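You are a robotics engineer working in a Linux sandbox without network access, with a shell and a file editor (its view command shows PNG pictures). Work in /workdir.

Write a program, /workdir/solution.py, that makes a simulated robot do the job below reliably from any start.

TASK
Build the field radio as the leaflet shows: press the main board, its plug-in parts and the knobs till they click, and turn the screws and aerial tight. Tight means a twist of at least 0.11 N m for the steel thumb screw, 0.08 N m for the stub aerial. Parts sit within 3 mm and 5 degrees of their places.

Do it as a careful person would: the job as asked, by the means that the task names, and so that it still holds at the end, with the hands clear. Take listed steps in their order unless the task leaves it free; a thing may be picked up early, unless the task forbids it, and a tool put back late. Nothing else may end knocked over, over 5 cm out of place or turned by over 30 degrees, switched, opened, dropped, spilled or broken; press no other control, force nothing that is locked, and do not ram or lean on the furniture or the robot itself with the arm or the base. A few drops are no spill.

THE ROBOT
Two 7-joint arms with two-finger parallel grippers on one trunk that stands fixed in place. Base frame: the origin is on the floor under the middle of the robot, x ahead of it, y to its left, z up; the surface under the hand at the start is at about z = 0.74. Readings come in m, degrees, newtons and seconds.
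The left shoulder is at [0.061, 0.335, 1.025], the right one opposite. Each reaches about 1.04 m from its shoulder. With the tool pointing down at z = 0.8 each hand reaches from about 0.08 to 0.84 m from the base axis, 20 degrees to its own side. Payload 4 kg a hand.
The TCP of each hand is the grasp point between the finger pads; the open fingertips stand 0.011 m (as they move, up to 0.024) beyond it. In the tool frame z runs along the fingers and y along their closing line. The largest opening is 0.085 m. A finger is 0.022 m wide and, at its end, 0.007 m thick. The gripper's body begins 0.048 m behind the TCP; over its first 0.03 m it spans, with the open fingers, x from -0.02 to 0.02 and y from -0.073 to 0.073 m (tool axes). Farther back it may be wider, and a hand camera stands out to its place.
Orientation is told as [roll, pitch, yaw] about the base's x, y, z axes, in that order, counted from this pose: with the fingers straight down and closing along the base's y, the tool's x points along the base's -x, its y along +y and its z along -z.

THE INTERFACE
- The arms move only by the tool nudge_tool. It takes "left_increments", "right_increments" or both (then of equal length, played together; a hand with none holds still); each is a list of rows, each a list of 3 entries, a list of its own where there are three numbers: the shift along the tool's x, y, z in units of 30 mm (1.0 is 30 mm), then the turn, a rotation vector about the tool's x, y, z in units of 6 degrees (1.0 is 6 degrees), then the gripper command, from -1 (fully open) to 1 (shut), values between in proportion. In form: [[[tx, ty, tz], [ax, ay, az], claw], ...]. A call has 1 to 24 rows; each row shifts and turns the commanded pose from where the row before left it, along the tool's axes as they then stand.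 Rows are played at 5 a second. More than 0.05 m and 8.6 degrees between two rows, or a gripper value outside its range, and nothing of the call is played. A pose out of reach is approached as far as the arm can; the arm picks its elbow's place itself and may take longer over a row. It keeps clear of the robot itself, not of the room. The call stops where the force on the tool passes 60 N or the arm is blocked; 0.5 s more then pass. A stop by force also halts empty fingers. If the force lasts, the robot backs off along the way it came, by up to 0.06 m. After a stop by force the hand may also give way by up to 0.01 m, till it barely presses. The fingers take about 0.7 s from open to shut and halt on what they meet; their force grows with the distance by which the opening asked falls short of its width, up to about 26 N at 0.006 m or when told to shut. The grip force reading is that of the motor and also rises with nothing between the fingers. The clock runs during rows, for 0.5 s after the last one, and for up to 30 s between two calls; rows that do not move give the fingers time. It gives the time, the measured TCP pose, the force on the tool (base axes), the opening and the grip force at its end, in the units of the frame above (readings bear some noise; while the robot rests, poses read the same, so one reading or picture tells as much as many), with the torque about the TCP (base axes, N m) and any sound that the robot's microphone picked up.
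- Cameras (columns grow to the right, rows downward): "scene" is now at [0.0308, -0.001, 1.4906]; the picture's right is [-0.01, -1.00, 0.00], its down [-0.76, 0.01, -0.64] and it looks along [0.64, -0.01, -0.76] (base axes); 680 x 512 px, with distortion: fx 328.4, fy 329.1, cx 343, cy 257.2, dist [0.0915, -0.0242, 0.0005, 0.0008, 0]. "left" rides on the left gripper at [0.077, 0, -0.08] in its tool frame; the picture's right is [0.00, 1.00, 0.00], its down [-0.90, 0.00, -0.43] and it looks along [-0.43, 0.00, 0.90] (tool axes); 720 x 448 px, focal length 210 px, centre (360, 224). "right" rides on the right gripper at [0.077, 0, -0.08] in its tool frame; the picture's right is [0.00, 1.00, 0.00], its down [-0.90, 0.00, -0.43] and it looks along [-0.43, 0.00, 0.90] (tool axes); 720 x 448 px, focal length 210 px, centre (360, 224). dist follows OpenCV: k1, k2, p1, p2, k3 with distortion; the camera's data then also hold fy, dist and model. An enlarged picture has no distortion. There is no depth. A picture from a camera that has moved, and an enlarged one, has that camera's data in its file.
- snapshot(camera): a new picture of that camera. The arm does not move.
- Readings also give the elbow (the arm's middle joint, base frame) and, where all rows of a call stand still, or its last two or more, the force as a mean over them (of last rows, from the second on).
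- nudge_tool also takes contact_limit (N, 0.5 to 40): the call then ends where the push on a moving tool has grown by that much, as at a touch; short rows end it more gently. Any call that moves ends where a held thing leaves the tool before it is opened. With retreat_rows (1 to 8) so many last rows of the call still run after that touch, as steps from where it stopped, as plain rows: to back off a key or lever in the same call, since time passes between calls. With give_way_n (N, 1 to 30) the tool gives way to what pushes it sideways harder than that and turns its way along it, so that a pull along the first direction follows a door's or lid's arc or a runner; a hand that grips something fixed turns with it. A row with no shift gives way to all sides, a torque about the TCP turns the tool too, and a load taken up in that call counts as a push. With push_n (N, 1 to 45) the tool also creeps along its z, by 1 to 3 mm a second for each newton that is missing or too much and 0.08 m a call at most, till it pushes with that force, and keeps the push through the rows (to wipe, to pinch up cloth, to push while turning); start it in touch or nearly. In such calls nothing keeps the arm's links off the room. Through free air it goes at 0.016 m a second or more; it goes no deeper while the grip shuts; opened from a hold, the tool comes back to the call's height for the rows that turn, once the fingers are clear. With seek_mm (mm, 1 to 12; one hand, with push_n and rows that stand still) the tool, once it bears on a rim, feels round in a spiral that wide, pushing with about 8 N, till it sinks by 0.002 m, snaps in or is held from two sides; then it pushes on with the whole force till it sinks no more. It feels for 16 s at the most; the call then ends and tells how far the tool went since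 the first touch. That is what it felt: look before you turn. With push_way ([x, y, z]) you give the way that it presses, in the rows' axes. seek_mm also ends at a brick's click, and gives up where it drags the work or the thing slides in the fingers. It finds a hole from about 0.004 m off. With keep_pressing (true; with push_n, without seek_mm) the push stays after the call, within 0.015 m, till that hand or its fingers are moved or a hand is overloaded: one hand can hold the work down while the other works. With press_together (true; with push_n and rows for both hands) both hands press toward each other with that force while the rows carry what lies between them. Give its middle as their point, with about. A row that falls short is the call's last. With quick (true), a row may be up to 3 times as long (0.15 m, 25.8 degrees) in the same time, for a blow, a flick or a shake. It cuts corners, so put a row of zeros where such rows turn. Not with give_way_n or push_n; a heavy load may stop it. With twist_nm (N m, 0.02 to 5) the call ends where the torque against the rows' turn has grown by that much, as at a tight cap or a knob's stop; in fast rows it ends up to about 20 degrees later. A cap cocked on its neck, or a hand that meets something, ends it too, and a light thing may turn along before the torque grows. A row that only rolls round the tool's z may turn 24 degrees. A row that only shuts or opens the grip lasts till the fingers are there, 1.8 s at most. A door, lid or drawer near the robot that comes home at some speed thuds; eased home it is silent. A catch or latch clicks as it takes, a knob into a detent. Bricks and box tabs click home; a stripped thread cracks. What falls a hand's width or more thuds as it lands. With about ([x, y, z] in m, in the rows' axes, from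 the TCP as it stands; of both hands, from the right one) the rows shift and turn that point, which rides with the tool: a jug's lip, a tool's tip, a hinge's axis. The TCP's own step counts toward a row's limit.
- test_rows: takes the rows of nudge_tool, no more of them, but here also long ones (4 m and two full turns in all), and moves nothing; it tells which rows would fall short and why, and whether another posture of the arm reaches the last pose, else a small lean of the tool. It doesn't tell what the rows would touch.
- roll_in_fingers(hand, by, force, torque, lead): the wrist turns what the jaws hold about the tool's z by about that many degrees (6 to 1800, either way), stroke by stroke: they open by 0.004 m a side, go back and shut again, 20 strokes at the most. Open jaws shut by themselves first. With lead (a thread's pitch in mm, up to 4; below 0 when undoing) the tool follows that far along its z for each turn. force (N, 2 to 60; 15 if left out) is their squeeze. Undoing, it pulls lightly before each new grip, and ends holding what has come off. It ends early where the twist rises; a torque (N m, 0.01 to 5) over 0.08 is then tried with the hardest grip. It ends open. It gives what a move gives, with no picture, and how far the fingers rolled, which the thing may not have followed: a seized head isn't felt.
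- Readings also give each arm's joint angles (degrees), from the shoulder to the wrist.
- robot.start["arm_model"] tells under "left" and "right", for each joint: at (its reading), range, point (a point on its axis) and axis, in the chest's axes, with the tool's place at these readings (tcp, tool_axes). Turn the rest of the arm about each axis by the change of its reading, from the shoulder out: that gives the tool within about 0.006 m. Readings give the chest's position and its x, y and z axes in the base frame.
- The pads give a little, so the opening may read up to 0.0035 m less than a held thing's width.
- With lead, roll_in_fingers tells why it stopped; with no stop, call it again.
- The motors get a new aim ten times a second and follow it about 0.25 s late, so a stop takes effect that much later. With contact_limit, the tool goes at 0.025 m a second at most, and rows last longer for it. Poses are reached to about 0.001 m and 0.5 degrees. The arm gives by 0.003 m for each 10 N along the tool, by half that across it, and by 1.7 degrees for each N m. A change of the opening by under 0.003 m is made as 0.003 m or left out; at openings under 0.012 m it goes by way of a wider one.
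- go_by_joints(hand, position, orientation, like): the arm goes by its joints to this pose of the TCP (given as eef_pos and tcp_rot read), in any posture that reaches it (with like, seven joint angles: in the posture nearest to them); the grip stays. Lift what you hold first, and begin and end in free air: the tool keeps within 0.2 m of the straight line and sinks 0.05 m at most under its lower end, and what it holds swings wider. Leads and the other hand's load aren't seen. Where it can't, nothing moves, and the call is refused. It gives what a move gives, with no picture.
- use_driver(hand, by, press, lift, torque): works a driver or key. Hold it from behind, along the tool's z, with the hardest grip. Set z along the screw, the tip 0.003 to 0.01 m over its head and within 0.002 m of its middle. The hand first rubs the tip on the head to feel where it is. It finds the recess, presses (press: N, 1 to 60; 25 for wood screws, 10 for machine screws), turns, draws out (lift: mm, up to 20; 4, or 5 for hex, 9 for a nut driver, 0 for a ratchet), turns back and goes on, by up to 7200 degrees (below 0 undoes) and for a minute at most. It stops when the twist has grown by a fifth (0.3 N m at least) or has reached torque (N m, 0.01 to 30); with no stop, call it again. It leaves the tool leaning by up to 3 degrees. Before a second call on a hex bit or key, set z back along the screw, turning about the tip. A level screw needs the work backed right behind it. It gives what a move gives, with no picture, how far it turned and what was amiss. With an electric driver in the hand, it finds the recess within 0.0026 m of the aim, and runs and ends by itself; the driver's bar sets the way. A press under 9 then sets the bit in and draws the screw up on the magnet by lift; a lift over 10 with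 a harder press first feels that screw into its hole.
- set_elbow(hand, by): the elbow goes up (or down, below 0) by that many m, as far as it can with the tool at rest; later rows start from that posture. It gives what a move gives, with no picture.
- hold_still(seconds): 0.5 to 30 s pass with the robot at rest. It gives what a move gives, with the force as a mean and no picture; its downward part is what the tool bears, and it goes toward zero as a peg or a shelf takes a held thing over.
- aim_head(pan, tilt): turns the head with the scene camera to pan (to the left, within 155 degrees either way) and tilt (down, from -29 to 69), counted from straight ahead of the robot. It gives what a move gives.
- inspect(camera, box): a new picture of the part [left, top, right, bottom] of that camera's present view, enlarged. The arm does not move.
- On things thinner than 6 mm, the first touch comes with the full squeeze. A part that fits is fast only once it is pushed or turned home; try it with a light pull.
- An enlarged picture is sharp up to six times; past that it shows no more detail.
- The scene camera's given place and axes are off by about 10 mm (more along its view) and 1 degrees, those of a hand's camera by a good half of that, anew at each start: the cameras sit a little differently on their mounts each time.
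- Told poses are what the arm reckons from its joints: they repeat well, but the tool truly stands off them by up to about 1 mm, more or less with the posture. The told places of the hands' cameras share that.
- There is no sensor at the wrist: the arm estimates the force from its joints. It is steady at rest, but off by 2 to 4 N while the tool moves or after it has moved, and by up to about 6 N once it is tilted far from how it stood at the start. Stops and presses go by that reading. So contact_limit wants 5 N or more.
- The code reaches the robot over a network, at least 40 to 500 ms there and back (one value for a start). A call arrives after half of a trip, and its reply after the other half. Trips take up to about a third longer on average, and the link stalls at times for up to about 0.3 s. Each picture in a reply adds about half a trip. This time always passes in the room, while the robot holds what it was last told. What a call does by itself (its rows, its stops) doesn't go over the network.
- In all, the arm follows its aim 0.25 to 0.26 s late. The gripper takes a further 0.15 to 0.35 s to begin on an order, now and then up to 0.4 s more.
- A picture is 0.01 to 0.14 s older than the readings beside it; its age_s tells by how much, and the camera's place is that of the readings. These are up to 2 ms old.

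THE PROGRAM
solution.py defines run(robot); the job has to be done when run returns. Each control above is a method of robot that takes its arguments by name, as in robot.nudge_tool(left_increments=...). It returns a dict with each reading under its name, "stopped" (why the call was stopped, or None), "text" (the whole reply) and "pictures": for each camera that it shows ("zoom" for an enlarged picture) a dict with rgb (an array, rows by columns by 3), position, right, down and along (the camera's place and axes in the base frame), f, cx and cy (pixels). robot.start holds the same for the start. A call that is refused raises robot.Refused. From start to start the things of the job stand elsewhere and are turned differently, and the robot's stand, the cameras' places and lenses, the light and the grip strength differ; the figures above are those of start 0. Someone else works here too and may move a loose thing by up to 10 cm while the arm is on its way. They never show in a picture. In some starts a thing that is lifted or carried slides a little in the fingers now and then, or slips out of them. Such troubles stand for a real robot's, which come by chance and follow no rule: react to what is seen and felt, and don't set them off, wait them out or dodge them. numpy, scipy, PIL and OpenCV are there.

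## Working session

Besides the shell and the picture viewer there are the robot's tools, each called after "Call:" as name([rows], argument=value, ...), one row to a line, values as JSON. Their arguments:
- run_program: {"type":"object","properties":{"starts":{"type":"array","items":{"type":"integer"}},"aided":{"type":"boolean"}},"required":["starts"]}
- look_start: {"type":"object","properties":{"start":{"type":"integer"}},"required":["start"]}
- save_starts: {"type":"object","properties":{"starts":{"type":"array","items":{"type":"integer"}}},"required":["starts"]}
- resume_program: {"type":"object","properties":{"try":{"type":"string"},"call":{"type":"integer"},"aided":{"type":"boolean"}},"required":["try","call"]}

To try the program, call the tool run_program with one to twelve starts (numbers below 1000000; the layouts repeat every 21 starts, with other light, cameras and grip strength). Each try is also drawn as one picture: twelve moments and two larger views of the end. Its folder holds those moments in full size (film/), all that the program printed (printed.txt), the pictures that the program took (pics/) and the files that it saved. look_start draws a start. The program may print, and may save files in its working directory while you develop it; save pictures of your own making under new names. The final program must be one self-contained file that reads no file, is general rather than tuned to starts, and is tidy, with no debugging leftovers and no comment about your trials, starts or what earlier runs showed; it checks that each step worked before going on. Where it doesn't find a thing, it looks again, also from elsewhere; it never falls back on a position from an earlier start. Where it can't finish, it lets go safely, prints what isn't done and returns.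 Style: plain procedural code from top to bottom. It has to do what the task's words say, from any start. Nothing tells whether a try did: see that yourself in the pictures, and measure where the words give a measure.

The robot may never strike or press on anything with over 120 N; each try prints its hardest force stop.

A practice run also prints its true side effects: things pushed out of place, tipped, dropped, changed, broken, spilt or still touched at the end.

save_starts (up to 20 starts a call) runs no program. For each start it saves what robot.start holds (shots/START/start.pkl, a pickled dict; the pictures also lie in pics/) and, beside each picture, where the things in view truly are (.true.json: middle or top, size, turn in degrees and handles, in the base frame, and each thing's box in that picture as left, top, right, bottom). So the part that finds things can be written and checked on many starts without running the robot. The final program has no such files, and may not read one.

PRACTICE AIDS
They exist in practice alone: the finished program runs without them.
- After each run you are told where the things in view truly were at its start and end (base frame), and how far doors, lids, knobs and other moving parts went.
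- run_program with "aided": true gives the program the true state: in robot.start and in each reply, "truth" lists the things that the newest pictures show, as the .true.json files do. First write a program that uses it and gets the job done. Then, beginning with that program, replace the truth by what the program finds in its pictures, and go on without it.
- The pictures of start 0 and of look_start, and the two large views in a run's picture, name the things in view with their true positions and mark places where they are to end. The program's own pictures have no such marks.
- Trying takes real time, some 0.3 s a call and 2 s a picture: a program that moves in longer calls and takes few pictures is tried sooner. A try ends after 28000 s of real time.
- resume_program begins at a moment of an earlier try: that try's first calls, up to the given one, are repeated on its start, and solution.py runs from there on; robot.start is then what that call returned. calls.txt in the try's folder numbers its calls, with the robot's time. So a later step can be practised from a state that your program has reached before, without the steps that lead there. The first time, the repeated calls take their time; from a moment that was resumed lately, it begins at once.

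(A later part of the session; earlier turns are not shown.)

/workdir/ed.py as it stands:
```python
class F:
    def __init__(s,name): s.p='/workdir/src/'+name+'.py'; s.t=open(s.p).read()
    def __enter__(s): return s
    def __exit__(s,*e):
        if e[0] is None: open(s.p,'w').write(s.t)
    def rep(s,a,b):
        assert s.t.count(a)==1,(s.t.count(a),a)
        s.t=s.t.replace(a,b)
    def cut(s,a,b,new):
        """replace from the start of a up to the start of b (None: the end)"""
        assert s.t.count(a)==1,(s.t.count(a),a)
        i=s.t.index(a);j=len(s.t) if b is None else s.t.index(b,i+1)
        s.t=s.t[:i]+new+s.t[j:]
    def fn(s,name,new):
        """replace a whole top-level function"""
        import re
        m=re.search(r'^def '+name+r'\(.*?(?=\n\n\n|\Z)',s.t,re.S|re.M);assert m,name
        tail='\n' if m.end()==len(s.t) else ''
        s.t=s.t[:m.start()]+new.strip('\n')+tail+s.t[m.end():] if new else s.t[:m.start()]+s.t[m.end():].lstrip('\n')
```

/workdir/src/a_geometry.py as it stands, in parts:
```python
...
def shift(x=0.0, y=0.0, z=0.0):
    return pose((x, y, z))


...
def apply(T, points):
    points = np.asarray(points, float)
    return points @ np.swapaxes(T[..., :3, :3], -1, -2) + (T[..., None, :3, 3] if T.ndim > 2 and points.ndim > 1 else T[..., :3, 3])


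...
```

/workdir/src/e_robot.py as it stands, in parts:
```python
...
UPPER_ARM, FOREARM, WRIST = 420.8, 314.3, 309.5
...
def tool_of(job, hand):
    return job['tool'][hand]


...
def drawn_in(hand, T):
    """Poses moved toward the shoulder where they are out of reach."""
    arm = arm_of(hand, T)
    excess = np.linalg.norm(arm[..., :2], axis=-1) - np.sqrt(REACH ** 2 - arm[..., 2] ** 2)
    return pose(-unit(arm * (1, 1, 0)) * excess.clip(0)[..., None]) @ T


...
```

```bash
cd /workdir && cat src/h_job.py | head -330
```

```text
# ---------------------------------------------------------------- looking closely

# From above, only their gold pads tell which way round these keyed modules lie.
PADDED = ('tuner', 'display')


def round_about(point, width):
    return point + box(width, width, -width / 4, width / 4)


def blocked(job, target, sights, *but):
    """Which of these lines of sight from a target are blocked."""
    return clearance(padded(relief_of(job, *but), 5), target + sights[:, None] * np.linspace(0.1, 1, 40)[:, None]) < 0


def stereo_views(job, hand, tool, thing):
    """Two near views of a thing from different sides, with the hand turned as it is at the tool pose."""
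    target = middle_of(thing)
    offsets = grid(span(100, 25), span(100, 25), (40, 60, 80, 105, 130))
    tools = pose(offsets) @ tool
    across, down, ahead = apply(inverse(tools @ MOUNT), target).T
    sights = apply(tools, MOUNT[:3, 3]) - target
    cost = (np.linalg.norm(sights, axis=1) / 80 + (angle_between(sights, Z) - 40).clip(0) / 15 + np.linalg.norm(offsets, axis=1) / 200
            + 10 * (np.abs(across / ahead) - 0.7).clip(0) + 10 * (np.abs(down / ahead + 0.35) - 0.3).clip(0)
            + 2 * blocked(job, target, sights, thing))
    usable = np.flatnonzero(in_reach(hand, tools, 2) & (headroom(job, hand, tools) > 15))
    if len(usable) < 2:
        job['beyond'][hand].append(tool)
        raise Trouble(f'the {hand} hand finds no room to look')
    pairs = cost[usable, None] + 1.2 * cost[usable] - angle_between(sights[usable, None], sights[usable]).clip(max=28) / 6
    views = []
    for i in np.unravel_index(pairs.argmin(), pairs.shape):
        travel(job, hand, tools[usable[i]])
        views.append(picture(job, hand, round_about(target, thing['model']['size'].max() + 25)))
    return views


def stands_up(T):
    return T[2, 2] > 0.94


def rolled_up(kind, T):
    """A round thing that lies on its side, told with its x axis upward."""
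    lying = (kind == 'buzzer' or MODELS[kind]['fold'] == ROUND) and abs(T[2, 2]) < 0.94
    return T @ spin(lying * np.degrees(np.arctan2(T[2, 1], T[2, 0])))


def at_rest(job, kind, T):
    """The pose nearest to T in which a thing would lie at rest, in the bar or on the level."""
    m, ups, T = MODELS[kind], ways_to_rest(kind), rolled_up(kind, T)
    for perch in perches(job, kind):
        if apart(m, T, perch) < 7:
            return perch
    T = about(swing(T[:3, :3] @ ups[(ups @ T[2, :3]).argmax()], Z), apply(T, m['middle'])) @ T
    return shift(z=-clearance(job['ground'], apply(T, m['corners']))) @ T


def fit_lying(job, views, thing):
    """The pose of a loose thing near its noted place, and how sure that is; lying at rest counts in favour of a pose."""
    kind, m, middle = thing['kind'], thing['model'], middle_of(thing)
    free, level = (1, 1, 1, 3, 3, 3), (1.5, 1.5, 0.4, 0.2, 0.2, 4)
    found = [polish(views, m, [thing['pose']], (3, 3, 3, 6, 6, 6))[0], fit_at(job, views, kind, middle)[0]]
    found = [T for T in found if T is not None]
    resting = [at_rest(job, kind, T) for T in [thing['pose'], *found]]
    if kind not in UPRIGHT:
        poses = shift(*middle[:2], job['ground'][cells_of(middle)]) @ laid_down(m, ways_to_rest(kind), 7.5)
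        resting += [rolled_up(kind, T) for T in best_of(views, m, poses, grid(span(9, 1.5), span(9, 1.5), [0]), 0.8, 4, 2.5)]
    fits = [(settle(views, m, T, free), 0) for T in found]
    fits += [(settle(views, m, refine(views, m, T, level, (2, 1.2, 0.8)), level), 0.1) for T in resting]
    poses, favour = map(np.array, zip(*fits))
    score = np.mean([[scores([view], m, T[None], grid(span(1, 0.5), span(1, 0.5), [0])).max() for T in poses] for view in views], 0)
    merit = np.array([support(views, m, T) for T in poses]) + 0.5 * score / max(score.max(), CLEAR[kind])
    DEV['fits'] = [(versus(kind, T), round(float(support(views, m, T)), 2), round(s)) for T, s in zip(poses, score)] #dev
    best = (merit + favour).argmax()
    return poses[best], merit[best]


def pads_shown(views, m, T):
    """How clearly the views show the gold pads of a module where this pose puts them."""
    total = 0
    for view in views:
        gold = np.log(view['image'] + 12) @ np.float32((0, 1.5, -1))
        for dot in m['dots'][~hidden_by(m, m['dots'] + 0.1 * Z, apply(inverse(T), view['pose'][:3, 3]))]:
            middle, ring = (project(view, apply(T, dot + rod(width, 0, 0, sides=12))) for width in (0.8, 2.6))
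            if shown(view, ring).all():
                middle, ring = (gold[tuple(uv.round().astype(int).T[::-1])] for uv in (middle, ring))
                total += np.clip((middle.max() - np.median(ring)) / 0.2 - 1, -1, 1)
    return total


def look_closely(job, hand, thing, tool):
    """Measures where a loose thing lies."""
    kind, m, middle, before = thing['kind'], thing['model'], middle_of(thing), thing['pose']
    take_turn(job, hand)
    set_claw(job, hand, 85)
    views = stereo_views(job, hand, tool, thing)
    T, merit = fit_lying(job, views, thing)
    keep('close', views, kind=kind, T=T, score=merit, before=before) #dev
    log('close', kind, round(merit, 2), 'moved', (apply(T, m['middle']) - middle).round(1), versus(kind, T)) #dev
    if merit < (0.95 if kind in UPRIGHT else 0.75):
        dismiss(job, thing)
        raise Trouble(f'the {kind} is not where it was')
    thing['plug seen'] &= np.linalg.norm(apply(T, m['middle']) - middle) < 4
    if thing['plug seen']:
        T = min(T @ spin(np.arange(0, 360, 2)), key=lambda twin: gap(twin, before)[1])
    elif kind in PADDED:
        ahead = pads_shown(views, m, T) - pads_shown(views, m, T @ spin(180))
        thing['pads read'] = abs(ahead) > 1 or stands_up(T)
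        T = T @ spin(180 * (thing['pads read'] and (ahead < 0) != thing['reversed']))
        log('pads', round(float(ahead), 1), thing['reversed'], versus(kind, T)) #dev
    put(thing, rolled_up(kind, T))
    update_relief(job)


def look_at_plug(job, hand, thing):
    """Finds from a low view of its square plug how the standing buzzer is turned."""
    m, T = thing['model'], thing['pose']
    sights = apply(spin(np.arange(0, 360, 30)), (1, 0, 0.5))
    sights = np.vstack([sights * distance for distance in (150, 190, 240)])
    cost = np.linalg.norm(sights, axis=1) / 60 + 9 * blocked(job, T[:3, 3], sights, thing)
    view = look(job, hand, zip(T[:3, 3] + sights, cost), round_about(middle_of(thing), 30))
    thing['plug seen'] = True
    if view:
        T = refine([view], m, T, (1, 1, 0.5, 1, 1, 1), (1.2, 0.8, 0.5))
        view['screens'] = [(model(m['solids'][1:]), T)]
        plug, turns = model(m['solids'][:1], 0.4), spin(np.arange(0, 90, 3))
        merit = np.array([support([view], plug, twin, 0.35) for twin in T @ turns])
        merit += 0.5 * (np.roll(merit, 1) + np.roll(merit, -1))
        keep('plug', [view], kind='buzzer', T=T) #dev
        put(thing, thing['pose'] @ turns[merit.argmax()])
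        log('plug', merit.round(2), versus('buzzer', thing['pose'])) #dev


def fit_held(view, m, held):
    """How a thing sits between the fingers, by a view in the tool's frame.

    One view tells little of depth, so the likelier mishaps are preferred: none, or a slide downward.
    """
    pinch = (fingertip(view['opening']) - 4) * Z
    sight, down = unit(np.array([pinch - view['pose'][:3, 3], -view['tool'][2, :3]]) * (1, 0, 1))
    aside = np.cross(Y, sight)
    reaches = (2, 1.2, 0.7, 0.5) if m['size'].max() > 100 else (1, 0.6, 0.4)
    mishaps = np.r_[grid([0], span(3.6, 1.2)), grid(np.arange(2.5, 11, 1.5), [0])]
    fits, merit = [], []
    for slide, step in mishaps:
        start = pose(slide * down + step * aside) @ held
        fits.append(refine([view], m, start, (0.6, 0.4, 0.12, 1, 0.5, 1), reaches, np.c_[aside, Y, sight]))
        off = np.linalg.norm((apply(fits[-1] @ inverse(held), pinch) - pinch - slide * down) * (1, 0, 1))
        odds = 0.04 * off ** 2 / (1 + off / 2) + 0.07 * (slide > 0) + 0.004 * slide
        merit.append(support([view], m, fits[-1], 0.4) - odds)
    DEV['held'] = mishaps[np.argmax(merit)], round(merit[3], 2), round(max(merit), 2) #dev
    return fits[np.argmax(merit)] if max(merit) > 0.15 else held


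def measure_held(job, hand):
    thing, held = job['held'][hand]
    m = thing['model']
    view = picture(job, hand, round_about(apply(tool_of(job, hand) @ held, m['middle']), m['size'].max() + 8))
    view['pose'] = inverse(view['tool']) @ view['pose']
    view['screens'] = [(job['radio'], inverse(view['tool']) @ case_of(job)['pose'])]
    job['held'][hand] = thing, fit_held(view, m, held)
    keep('held', [view], kind=thing['kind'], T=job['held'][hand][1], before=held) #dev
    log('held', thing['kind'], *DEV['held'], six_of(job['held'][hand][1] @ inverse(held), apply(held, m['middle'])), versus(thing['kind'], view['tool'] @ job['held'][hand][1])) #dev
    check_hold(job, hand)


def followed(job, views, m, T):
    """Where a thing stands now that stood on the mat at T; None if the views don't show it."""
    for view in views:
        if view['load']:
            blank(view, view['load'][0]['model']['solids'], view['tool'] @ view['load'][1], 4)
    spread = (1.5, 1.5, 1, 0.3, 0.3, 0.7)
    T = shift(*T[:2, 3], job['mat'][2, 3]) @ spin(rotvec_of(T)[2])
    fit = settle(views, m, best_fit(views, m, [T, refine(views, m, T, spread, (3, 2, 1.5))], spread), spread)
    if support(views, m, fit) < 0.5:
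        far = best_fit(views, m, best_of(views, m, T @ spin(span(6, 1.5)), grid(span(15, 1), span(15, 1), [0]), 1, 4, 2), spread)
        fit = far if support(views, m, far) > support(views, m, fit) + 0.15 else fit
    keep('followed', views, kind='bar' if m is MODELS['bar'] else 'radio', T=fit, before=T, parts=[(t['kind'], t['seat']) for t in fitted(job)]) #dev
    log('bar' if m is MODELS['bar'] else 'radio', round(support(views, m, fit), 2), six_of(fit @ inverse(T), T[:3, 3]), 'at', fit[:3, 3].round(1)) #dev
    return fit if support(views, m, fit) > 0.25 else None


def measure_base(job, base, views):
    """Finds anew where the bar stands, or the case with all that is fitted to it."""
    if base['kind'] == 'bar':
        T = followed(job, views, base['model'], base['pose'])
        if T is None:
            lose(base, middle_of(base))
            raise Trouble('the bar is not where it was')
        put(base, T)
    elif (T := followed(job, views, job['radio'], base['pose'])) is not None:
        for thing in fitted(job):
            put(thing, T @ thing['seat'])
    update_relief(job)


# ---------------------------------------------------------------- taking and putting down

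def above_by(job, hand, tool):
    return tool_of(job, hand)[2, 3] - tool[2, 3]


def sink(job, hand, tool, limit):
    """Moves over a pose and then straight down to it, ready to stop at a touch; tells how far it fell short.

    A long way down is aimed anew near its end if the arm has strayed, as it may when stretched out.
    """
    for goal in [shift(z=9) @ tool] * int(above_by(job, hand, tool) > 18) + [tool]:
        over = shift(z=above_by(job, hand, goal) - 2) @ goal
        if play(job, hand, np.concatenate([straight(tool_of(job, hand), over), straight(over, goal, 4)]), contact_limit=limit)['stopped']:
            break
        if goal is not tool and gap(tool_of(job, hand), goal)[0] < 1.3:
            job['tool'][hand] = goal
    return above_by(job, hand, tool)


def lower(job, hand, tool, limit):
    height = np.clip(-headroom(job, hand, tool), 20, 60)
    travel(job, hand, shift(z=height) @ tool)
    return sink(job, hand, tool, limit)


def rise(job, hand, height=40):
    play(job, hand, drawn_in(hand, straight(tool_of(job, hand), shift(z=height) @ tool_of(job, hand), 12)))


def press(job, hand, force, **options):
    """Pushes down; a hard push is aimed a little inward, since the arm gives outward."""
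    tool = tool_of(job, hand)
    way = unit(-Z - 0.15 * (force > 12) * unit(arm_of(hand, tool) * (1, 1, 0)))
    stay(job, hand, 8, push_n=force, push_way=(way @ tool[:3, :3]).tolist(), **options)


def shove(job, thing, plan):
    """Pushes a thing that can't be pinched where it lies."""
    hand, stroke = plan['hand'], plan['stroke']
    forget_setbacks(job)
    if stroke is None:
        raise Trouble(f"there is no way to take hold of the {thing['kind']}")
    take_turn(job, hand)
    set_claw(job, hand, 0)
    if lower(job, hand, plan['tool'], 8) < 3:
        move(job, hand, pose(stroke) @ plan['tool'], 3, contact_limit=8)
        put(thing, pose(SHOVE * unit(stroke)) @ thing['pose'])
        update_relief(job)
    rise(job, hand)


def pick_up(job, thing, seats):
    """Takes hold of a thing with a grip that serves to bring it nearer to a seat."""
    kind, plan = thing['kind'], plan_for(job, thing, seats)
    for _ in range(4):
        hand = plan['hand']
        look_closely(job, hand, thing, plan['tool'])
        if (seat := seat_under(job, thing, seats)) is not None:
            return seat_in(job, thing, seat)
        if kind == 'buzzer' and stands_up(thing['pose']) and not thing['plug seen']:
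            look_at_plug(job, hand, thing)
            plan = plan_for(job, thing, seats)
            continue
        plan = plan_for(job, thing, seats, hand)
        if plan['hand'] == hand and gap(plan['tool'], tool_of(job, hand))[1] < 40:
            break
    if 'stroke' in plan:
        return shove(job, thing, plan)
    hand, opening = plan['hand'], plan['width'] + plan['spare']
    take_turn(job, hand)
    set_claw(job, hand, opening)
    short = lower(job, hand, plan['tool'], 10)
    if short < 2:
        grip(job, hand, 0)
    log('pick', kind, hand, 'short', round(short, 1), 'width', plan['width'], round(opening_of(job, hand), 1), 'lean', lean_of(plan['tool']).round(), 'spare', plan['spare'], 'off', six_of(inverse(plan['tool']) @ tool_of(job, hand), np.zeros(3))) #dev
    if short >= 2 or abs(opening_of(job, hand) - plan['width'] + 1) > (10 if plan['rough'] else 4):
        grip(job, hand, opening)
        rise(job, hand)
        thing['misses'] += 1
        job['beyond'][hand] += [plan['tool']] * (thing['misses'] > 1)
        raise Trouble(f'the fingers missed the {kind}')
    thing['taken at'] = tool_of(job, hand)
    off = about(inverse(thing['taken at']) @ plan['start'] @ plan['grip'], -20 * Z)
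    job['held'][hand] = thing, about(step_of(np.r_[off[:3, 3], rotvec_of(off)] * (1, 0, 1, 0, 1, 0)), 20 * Z) @ inverse(plan['grip'])
    put(thing, None)
    update_relief(job)
    rise(job, hand, 35)
    measure_held(job, hand)
    if plan['rough']:
        set_down(job, hand, plan['goal'])


def let_go(job, hand):
    thing, held = job['held'][hand]
    put(thing, tool_of(job, hand) @ held)
    job['held'][hand] = None
    update_relief(job)
    grip(job, hand, opening_of(job, hand) + TIGHT)
    rise(job, hand)


def line_up(job, hand, base, seat):
    """Holds the thing just above a seat, which is given in the frame of its base; gives the tool's pose when it is home."""
    thing, views = job['held'][hand][0], []
    m = thing['model']
    lift = 5 - clearance(padded(relief_of(job), 2), apply(base['pose'] @ seat, m['edges'][:, 0]))
    for height in (lift + 35, lift):
        travel(job, hand, shift(z=height) @ base['pose'] @ seat @ inverse(job['held'][hand][1]))
        measure_held(job, hand)
        if thing['kind'] != 'lid':
            views.append(picture(job, hand, round_about(apply(base['pose'], seat[:3, 3]), max(100, m['size'].max() + 60))))
            measure_base(job, base, views)
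    return base['pose'] @ seat @ inverse(job['held'][hand][1])


def feed_in(job, hand, home, rim):
    """Lowers the held thing into an opening whose rim would stop it that far from home; tells whether it found the way in."""
    job['click'] = False
    short = sink(job, hand, shift(z=-1) @ home, 6) - 1
    log('FEED', job['held'][hand][0]['kind'], 'short', round(short, 1), 'rim', rim, 'lean', lean_of(home).round(), 'off', (tool_of(job, hand) - home)[:2, 3].round(1)) #dev
    if rim - 1.5 < short < rim + 3:
        press(job, hand, 10, seek_mm=3)
        log('SOUGHT', 'short', round(above_by(job, hand, home), 1), 'off', (tool_of(job, hand) - home)[:2, 3].round(1)) #dev
        aside = np.linalg.norm((tool_of(job, hand) - home)[:2, 3])
        return job['click'] or aside < 5 and above_by(job, hand, home) < max(short - 1.5, rim - 0.7)
    return short < rim


def set_down(job, hand, place):
    """Puts the held thing on the mat, or a screw into the bar."""
    kind = job['held'][hand][0]['kind']
```

```bash
cd /workdir && cat src/h_job.py | tail -n +331
```

```text
    if kind == 'screw' and stands_up(place):
        bar = named(job, 'bar')[0]
        landed = feed_in(job, hand, line_up(job, hand, bar, inverse(bar['pose']) @ place), 9)
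    else:
        travel(job, hand, shift(z=25) @ place @ inverse(job['held'][hand][1]))
        measure_held(job, hand)
        short = sink(job, hand, shift(z=-2) @ place @ inverse(job['held'][hand][1]), 5) - 2
        log('set down, short', round(short, 1)) #dev
        landed = short < 6 + 4 * len(job['spoilt'])
    if not landed:
        rise(job, hand)
        job['spoilt'].append(place[:3, 3])
        raise Trouble(f'the {kind} could not be put down there')
    let_go(job, hand)


def put_aside(job, hand):
    """Puts the held thing on the handiest free place, or else back where it was taken from."""
    thing, held = job['held'][hand]
    places = resting_places(job, thing)
    tools = places @ inverse(held)
    cost = strain(job, hand, tools) + np.linalg.norm(tools[:, :3, 3] - tool_of(job, hand)[:3, 3], axis=1) / 500
    i = np.isfinite(cost)
    cost[i] += crowding(room_round(job, thing), tools[i], np.full(i.sum(), round(opening_of(job, hand))), False)
    if np.isfinite(cost).any():
        return set_down(job, hand, places[cost.argmin()])
    lower(job, hand, thing['taken at'], 5)
    let_go(job, hand)


# ---------------------------------------------------------------- the leaflet's steps

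# In the leaflet's order: each part's seats in the case, and how far above them the rim of its opening would stop it.
BOARD, LID = shift(*BOARD_AT, 10.3), shift(z=32)
SEATS = {'board': [BOARD],
         'processor': [BOARD @ shift(-18, 0, 2.6)], 'tuner': [BOARD @ shift(-52, 0, 2.6)], 'display': [BOARD @ shift(56, 0, 2.6)],
         'crystal': [BOARD @ shift(5, 0, 2.6)], 'buzzer': [BOARD @ shift(25, 0, 2.6)],
         'battery': [shift(*BAY_AT, 4)], 'shield': [BOARD @ shift(-52, 0, 1.6)],
         'lid': [LID],
         'screw': [LID @ shift(x, y, -2) for x, y in CORNERS],
         'knob': [LID @ shift(x, y, 9.5) for x, y in SHAFTS],
         'aerial': [LID @ shift(*STUD_AT, 10)]}
RIMS = {'board': 4.5, 'battery': 6.8, 'shield': 3.9, 'lid': 4, 'screw': 8.7, 'knob': 9.5}
SILENT = ('battery', 'lid')
# These are pushed home with the fingertips, since a grip can't push them hard or squarely enough.
BROAD = ('processor', 'tuner', 'display', 'shield')
# The degrees that each thread takes at least; a twist that rises sooner is tried again with a straighter grip.
THREADS = {'screw': 1950, 'aerial': 1350}
PRESS_AT = {'board': (5, 0, 9.6), 'processor': (0, 3, 11), 'lid': (-5, 10, 37)}


def case_of(job):
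    return named(job, 'case')[0]


def free_seats(job, kind):
    """All the poses in which a part of this kind may still be fitted."""
    taken = [thing['seat'] for thing in named(job, kind) if thing['seat'] is not None]
    seats = [seat for seat in SEATS[kind] if all(gap(seat, other)[0] > 1 for other in taken)]
    return np.concatenate([twins_of(MODELS[kind], case_of(job)['pose'] @ seat) for seat in seats])


def on_show(job):
    """The fitted things that the lid doesn't hide."""
    closed = any(thing['kind'] == 'lid' for thing in fitted(job))
    return [thing for thing in fitted(job) if not closed or thing['kind'] in ('case', 'lid', 'screw', 'knob', 'aerial')]


def update_radio(job):
    job['radio'] = model([carried(s, thing['seat']) for thing in on_show(job) for s in thing['model']['solids']], 2)
    update_relief(job)


def seat_in(job, thing, seat):
    thing['seat'] = seat
    put(thing, case_of(job)['pose'] @ seat)
    update_radio(job)


def seat_under(job, thing, seats):
    """That one of the seats, in the case's frame, in which a thing stands already; or None."""
    seat = seats[apart({**thing['model'], 'fold': 1}, thing['pose'], seats).argmin()]
    x, y, z = apply(inverse(seat), thing['pose'][:3, 3])
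    if np.hypot(x, y) < 2 and z < (7.5 if thing['kind'] in TORQUES else 2) and gap(seat, thing['pose'])[1] < 12:
        return inverse(case_of(job)['pose']) @ seat


def unseat(job, thing):
    thing.update({'seat': None, 'fast': False, 'plug seen': False})
    update_radio(job)
    raise Trouble(f"the {thing['kind']} is not in its place")


def sits_right(job, views, thing):
    """Whether the views show a fitted thing all the way down in its seat."""
    m, screens = thing['model'], [(other['model'], other['pose']) for other in on_show(job) if other is not thing]
    views = [{**view, 'screens': screens} for view in views]
    fits = [refine(views, m, shift(z=z) @ thing['pose'], (0.6, 0.6, 1, 2, 2, 2), (1, 0.7, 0.5)) for z in (0, 2.5, 5, 7.5)]
    merit = np.array([support(views, m, T) for T in fits]) - (0, 0.05, 0.05, 0.05)
    log('sits', thing['kind'], merit.round(2), six_of(fits[merit.argmax()] @ inverse(thing['pose']), middle_of(thing)), versus(thing['kind'], thing['pose'])) #dev
    return merit.max() > 0.3 and apart(m, thing['pose'], fits[merit.argmax()]) < 2


def confirm(job, hand, thing):
    views = [picture(job, hand, round_about(middle_of(thing), max(100, thing['model']['size'].max() + 30)))]
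    measure_base(job, case_of(job), views)
    thing['fast'] = sits_right(job, views, thing)


def review(job):
    """Looks the radio over from two sides; what doesn't seem to sit right will be pressed or turned again."""
    case = case_of(job)
    middle, points = case['pose'][:3, 3], apply(case['pose'], box(230, 130, 0, 60))
    hand = 'left' if middle[1] > 0 else 'right'
    views = [look(job, hand, [(middle + (-back, side * away, 210), 0) for back in (60, 120) for away in (60, 110)], points) for side in (-1, 1)]
    views = [view for view in views if view]
    if views:
        measure_base(job, case, views)
        hidden = ['case'] + ['tuner'] * bool(named(job, 'shield')[0]['fast'])
        for thing in on_show(job):
            thing['fast'] &= thing['kind'] in hidden or sits_right(job, views, thing)


def turn_tight(job, hand, thing):
    """Rolls a screw or the aerial in the fingers till the twist is reached, and leaves it."""
    kind, (middle, _, width, _) = thing['kind'], PINCHES[thing['kind']][0]
    for _ in range(9):
        text = call(job, 'roll_in_fingers', hand=hand, by=540, torque=TORQUES[kind], lead=1.0)['text']
        thing['rolled'] += sum(map(float, re.findall(r'fingers rolled: ([\d.]+)', text)))
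        tight = 'rose to the torque' in text
        log('ROLLED', kind, 'axis off', (apply(tool_of(job, hand), (fingertip(width) - 5) * Z) - apply(thing['pose'], middle)).round(1), 'lean', lean_of(tool_of(job, hand)).round(1)) #dev
        tight = tight or DEV.get('quick', lambda job, thing: False)(job, thing) #dev
        if tight or 'nothing' in text:
            break
        set_claw(job, hand, width + ROOMY)
        move(job, hand, pose(apply(thing['pose'], middle), tool_of(job, hand)[:3, :3]) @ shift(z=5 - fingertip(width)), contact_limit=10)
    grip(job, hand, 85 if kind == 'aerial' else width + ROOMY)
    rise(job, hand, 80 if kind == 'aerial' else 40)
    if not tight:
        unseat(job, thing)


def back_out(job, hand, home):
    """Withdraws a thing that did not go in; every other time, a keyed one is taken to be the wrong way round."""
    thing, held = job['held'][hand]
    rise(job, hand)
    thing['misfits'] += 1
    if thing['kind'] in PADDED and thing['misfits'] % 2 == 0:
        thing['reversed'] ^= thing['pads read']
        job['held'][hand] = thing, held @ spin(180)
    if thing['misfits'] % 3 == 0:
        job['beyond'][hand] += [home] * (thing['misfits'] > 3)
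        thing['plug seen'] = False
        raise Trouble(f"the {thing['kind']} did not go in")


def insert(job, hand, goal):
    """Fits the held thing into its seat."""
    thing, case = job['held'][hand][0], case_of(job)
    kind, seat = thing['kind'], inverse(case['pose']) @ goal
    home = line_up(job, hand, case, seat)
    checkpoint(job, 'lined up ' + kind) #dev
    if not feed_in(job, hand, home, RIMS.get(kind, 7)):
        return back_out(job, hand, home)
    press(job, hand, 5 if kind in TORQUES else 12 if kind in SILENT else 20)
    if not job['click'] and kind not in (*TORQUES, *SILENT, *BROAD):
        press(job, hand, 28)
    short = above_by(job, hand, home)
    log('PRESSED', kind, job['click'], 'short', round(short, 1)) #dev
    if not job['click'] and not -5 < short < (9 if kind in TORQUES else 5.6):
        return back_out(job, hand, home)
    if kind in TORQUES:
        job['held'][hand], thing['rolled'] = None, 0
        seat_in(job, thing, seat)
        turn_tight(job, hand, thing)
        home_already = thing['rolled'] > THREADS[kind]
    else:
        let_go(job, hand)
        seat_in(job, thing, seat)
        thing['clicked'] = job['click']
        home_already = short < 2 and (thing['clicked'] or kind in SILENT) and kind not in BROAD
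    if home_already:
        confirm(job, hand, thing)


def handiest(job, tools, extra):
    """Of these tool poses, leaned at need, the one that either hand takes most easily."""
    options = [(hand, leaned(hand, tools)) for hand in HANDS]
    costs = np.array([strain(job, hand, poses) + lean_of(poses) / 4 + extra(poses) for hand, poses in options])
    h, i = np.unravel_index(costs.argmin(), costs.shape)
    if not np.isfinite(costs[h, i]):
        raise Trouble('no hand gets there')
    return HANDS[h], options[h][1][i]


def come_over(job, hand, tool, opening):
    """Brings the empty hand above a pose at the radio and looks; gives that pose as the radio now stands."""
    case = case_of(job)
    local = inverse(case['pose']) @ tool
    take_turn(job, hand)
    set_claw(job, hand, opening)
    travel(job, hand, shift(z=45) @ tool)
    measure_base(job, case, [picture(job, hand, round_about(apply(tool, 24 * Z), 110))])
    return case['pose'] @ local


def secure(job, thing):
    """Turns a fitted thing tight once more, or presses it home with the fingertips and feels how high it stands."""
    kind, upright = thing['kind'], spin(np.arange(0, 360, 15)) @ DOWN
    if kind in TORQUES:
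        middle, _, width, _ = PINCHES[kind][0]
        hand, tool = handiest(job, pose(apply(thing['pose'], middle)) @ upright @ shift(z=5 - fingertip(width)), lambda poses: 0)
        tool = come_over(job, hand, tool, 85 if kind == 'aerial' else width + ROOMY)
        if sink(job, hand, tool, 10) > 4:
            rise(job, hand)
            unseat(job, thing)
        turn_tight(job, hand, thing)
    else:
        tips, top = gripper_points(0)[0], apply(thing['pose'], PRESS_AT.get(kind, thing['model']['size'] * Z))
        relief = relief_of(job)
        hand, tool = handiest(job, pose(top) @ upright @ shift(z=-fingertip(0)), lambda poses: -clearance(padded(relief, 1), apply(poses, tips)))
        tool = come_over(job, hand, shift(z=-clearance(relief, apply(tool, tips))) @ tool, 0)
        job['click'] = thing['clicked'] or kind in SILENT
        if sink(job, hand, shift(z=-5) @ tool, 6) > 1:
            press(job, hand, 15 if kind in SILENT else 34)
            if not job['click']:
                press(job, hand, 42)
        thing['clicked'] = job['click']
        height = above_by(job, hand, tool)
        log('FELT', kind, job['click'], round(height, 1), versus(kind, thing['pose'])) #dev
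        rise(job, hand)
        if not thing['clicked']:
            confirm(job, hand, thing)
        if not (-3.5 < height < 2 and (thing['clicked'] or thing['fast'])):
            unseat(job, thing)
    thing['fast'] = True


def work_left(job):
    """The kinds of part, in the leaflet's order, that are not all fast yet."""
    return [kind for kind in SEATS if sum(thing['fast'] for thing in named(job, kind)) < len(SEATS[kind])]


def hand_with(job, thing):
    return next((hand for hand in HANDS if job['held'][hand] and job['held'][hand][0] is thing), None)


def advance(job, kind):
    """Does the next bit of work on the parts of one kind."""
    things = [thing for thing in named(job, kind) if not thing['fast'] and (thing['pose'] is not None or hand_with(job, thing))]
    if not any(hand_with(job, thing) for thing in things):
        free_hands(job)
        if kind == 'screw' and missing(job, 'bar'):
            return search(job, 'bar')
        if strayed(job, kind) or not things:
            return search(job, kind)
    thing = min(things, key=lambda thing: (not hand_with(job, thing), thing['seat'] is None, thing['troubles'], 'taken at' not in thing))
    job['at work'], hand = thing, hand_with(job, thing)
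    if thing['seat'] is not None:
        secure(job, thing)
    elif hand:
        plan = plan_for(job, thing, free_seats(job, kind), hand)
        (insert if plan['seated'] else set_down)(job, hand, plan['goal'])
    else:
        pick_up(job, thing, free_seats(job, kind))
    if thing['fast']:
        forget_setbacks(job)
        if kind in ('shield', 'aerial') and kind not in job['reviewed']:
            job['reviewed'].append(kind)
            review(job)


def free_hands(job):
    for hand in HANDS:
        if job['held'][hand]:
            put_aside(job, hand)


def attempt(step, job, *arguments):
    """Tells whether a step went through."""
    try:
        step(job, *arguments)
    except Trouble as trouble:
        print(f'Trouble: {trouble}.')
        log('TROUBLE', trouble) #dev
        update_relief(job)
        return False
    return True


def build(job):
    steps = dict.fromkeys(SEATS, 0)
    while (kinds := work_left(job)) and steps[kinds[0]] < 25 + 12 * len(SEATS[kinds[0]]) and job['vain searches'] < 5:
        steps[kinds[0]] += 1
        job['at work'] = None
        checkpoint(job, kinds[0]) #dev
        if not attempt(advance, job, kinds[0]):
            attempt(free_hands, job)
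            if thing := job['at work']:
                thing['troubles'] += 1
                if thing['troubles'] % 4 == 0 and thing['pose'] is not None and thing['seat'] is None:
                    dismiss(job, thing)


def finish(job):
    any(attempt(free_hands, job) for _ in range(4))
    for hand in HANDS:
        attempt(park, job, hand)
    print(f"Not done: {', '.join(work_left(job))}." if work_left(job) else 'The radio is built.')


def run(robot):
    job = new_job(robot)
    if any(attempt(survey, job) for _ in range(3)):
        build(job)
    finish(job)
```

```bash
cd /workdir && export OMP_NUM_THREADS=1 OPENBLAS_NUM_THREADS=1 && cp -r src src_bak9 && python - <<'E'
from ed import F
with F('e_robot') as f:
    f.rep("A, B = drawn_in(hand, np.array([shift(z=max(0, 960 - T[2, 3])) @ T for T in (tool_of(job, hand), B)]))",
          "A, B = drawn_in(hand, np.array([shift(z=max(0, 1270 - apply(T, -WRIST * Z)[2])) @ T for T in (tool_of(job, hand), B)]))")
E
cat e8.py; cat e6.py e7.py; cat t58.py
```

```text
def P(p, r, hand):
    T = pose(p, Rotation.from_euler('xyz', r, degrees=True).as_matrix()) @ DOWN
    M = np.diag([1., -1, 1, 1])
    return T if hand == 'left' else M @ T @ M
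def old_way(hand, A, B, k):
    tilts = [rotvec_of(swing(-Z, T[:3, 2])) for T in (A, B)]
    yaws = [rotvec_of(turn(-tilt) @ T @ DOWN)[2] for tilt, T in zip(tilts, (A, B))]
    s = np.linspace(0, 1, 61)[:, None]
    sweep = wrapped(yaws[1] - yaws[0])
    axes = (turn(tilts[0] + s * (tilts[1] - tilts[0]) + k * 4 * s * (1 - s) * np.array([0, -1, 0])) @ spin(yaws[0] + s[:, 0] * sweep) @ DOWN)[:, :3, :3]
    wr = [apply(T, -WRIST * Z) for T in (A, B)]
    p = wr[0] + s * (wr[1] - wr[0]) + WRIST * axes[:, :, 2]; p[:, 2] = A[2, 3] + s[:, 0] * (B[2, 3] - A[2, 3])
    return paced(A, pose(p, axes))
def run(robot):
    job = new_job(robot)
    job['ground'][:] = 790; update_relief(job)
    for hand in HANDS:
        take_turn(job, hand)
        for p, r, q, t in [((700, 350, 950), (0, -35, 0), (554, -120, 860), (0.8, -40.2, 14.4)), ((700, 350, 950), (0, -35, 100), (700, 100, 860), (0, -15, 120)),
                           ((700, 350, 950), (0, -35, 0), (760, 380, 860), (0, -55, 0))]:
            try:
                A, B = P(p, (0, r[1], 0), hand) @ spin(r[2]), P(q, (t[0], t[1], 0), hand) @ spin(t[2])
                travel(job, hand, A); A = tool_of(job, hand)
                A = about(swing(A[:3, 2], unit(forearm_of(hand, A)[0] + 0.2 * forearm_of(hand, A)[1])), apply(A, -WRIST * Z)) @ A
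                move(job, hand, A); log('A', hand, joints_of(job, hand))
                j = joints_of(job, hand)
                call(job, 'go_by_joints', hand=hand, position=(A[:3, 3] / 1000).tolist(), like=[*j[:4], wrapped(j[4] + 180), -j[5], wrapped(j[6] + 180)],
                     orientation=Rotation.from_matrix((A @ DOWN)[:3, :3]).as_euler('xyz', degrees=True).tolist())
                move(job, hand, B); log('B', joints_of(job, hand), gap(tool_of(job, hand), B))
                travel(job, hand, shift(z=-10) @ B); log('C', joints_of(job, hand), gap(tool_of(job, hand), B))
            except Trouble as t:
                log('TROUBLE', t, joints_of(job, hand))
_attempt = attempt
def attempt(step, job, *arguments):
    try:
        return _attempt(step, job, *arguments)
    except Exception:
        log('CRASH', traceback.format_exc()[-1200:].replace('\n', ' | '))
        DEV['crashes'] = DEV.get('crashes', 0) + 1
        if DEV['crashes'] > 4: job['vain searches'] = 9
        return False
_survey = survey
def survey(job):
    _survey(job)
    log([(t['kind'], middle_of(t).round().tolist()) for t in job['things']], [six_of(job['lens'][h]['error'], np.zeros(3)) for h in HANDS])
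_call = call
def call(job, name, **arguments):
    if name == 'roll_in_fingers' and arguments['torque'] == TORQUES['screw']: arguments['by'] = 100
    return _call(job, name, **arguments)
def _quick(job, thing):
    if thing['kind'] == 'screw':
        thing['rolled'] = 9999
        return True
DEV['quick'] = _quick
_sits = sits_right
def sits_right(job, views, thing):
    return _sits(job, views, thing) or thing['kind'] == 'screw'
from dev import *
import sys,time,dev
for run in sys.argv[1:]:
    d=loadk(glob.glob(f'runs/{run}/k/*_survey_*')[0]); old=restore(sorted(glob.glob(f'runs/{run}/ck/*'))[0])
    job=restore(sorted(glob.glob(f'runs/{run}/ck/*'))[0]); job['things']=[t for t in job['things'] if t['kind']=='case']
    views=[v for v in d['views'] if v['f']>215]
    L=[];dev.log=lambda *a:L.append(a);t0=time.time()
    locate(job,views,[(0.6, 4, False), (0.3, 8, False)])
    print(run,len(views),round(time.time()-t0),' '.join(f"{a[1][:6]}:{a[2]/CLEAR[a[1]]:.2f}" for a in L),[k for k in SIGNS if missing(job,k)])
    for t in job['things']:
        o=min((o for o in standing(old) if o['kind']==t['kind']),key=lambda o:np.linalg.norm(middle_of(o)-middle_of(t)),default=None)
        if o is None or np.linalg.norm(middle_of(o)-middle_of(t))>3: print('  differs',t['kind'],middle_of(t).round(),o and middle_of(o).round())
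    print('  perches',[round(s) for T,s,k in job['dbg'] if k=='screw' and T is not None and any(gap(T,P)[0]<6 for P in perches(job,'screw'))])
```

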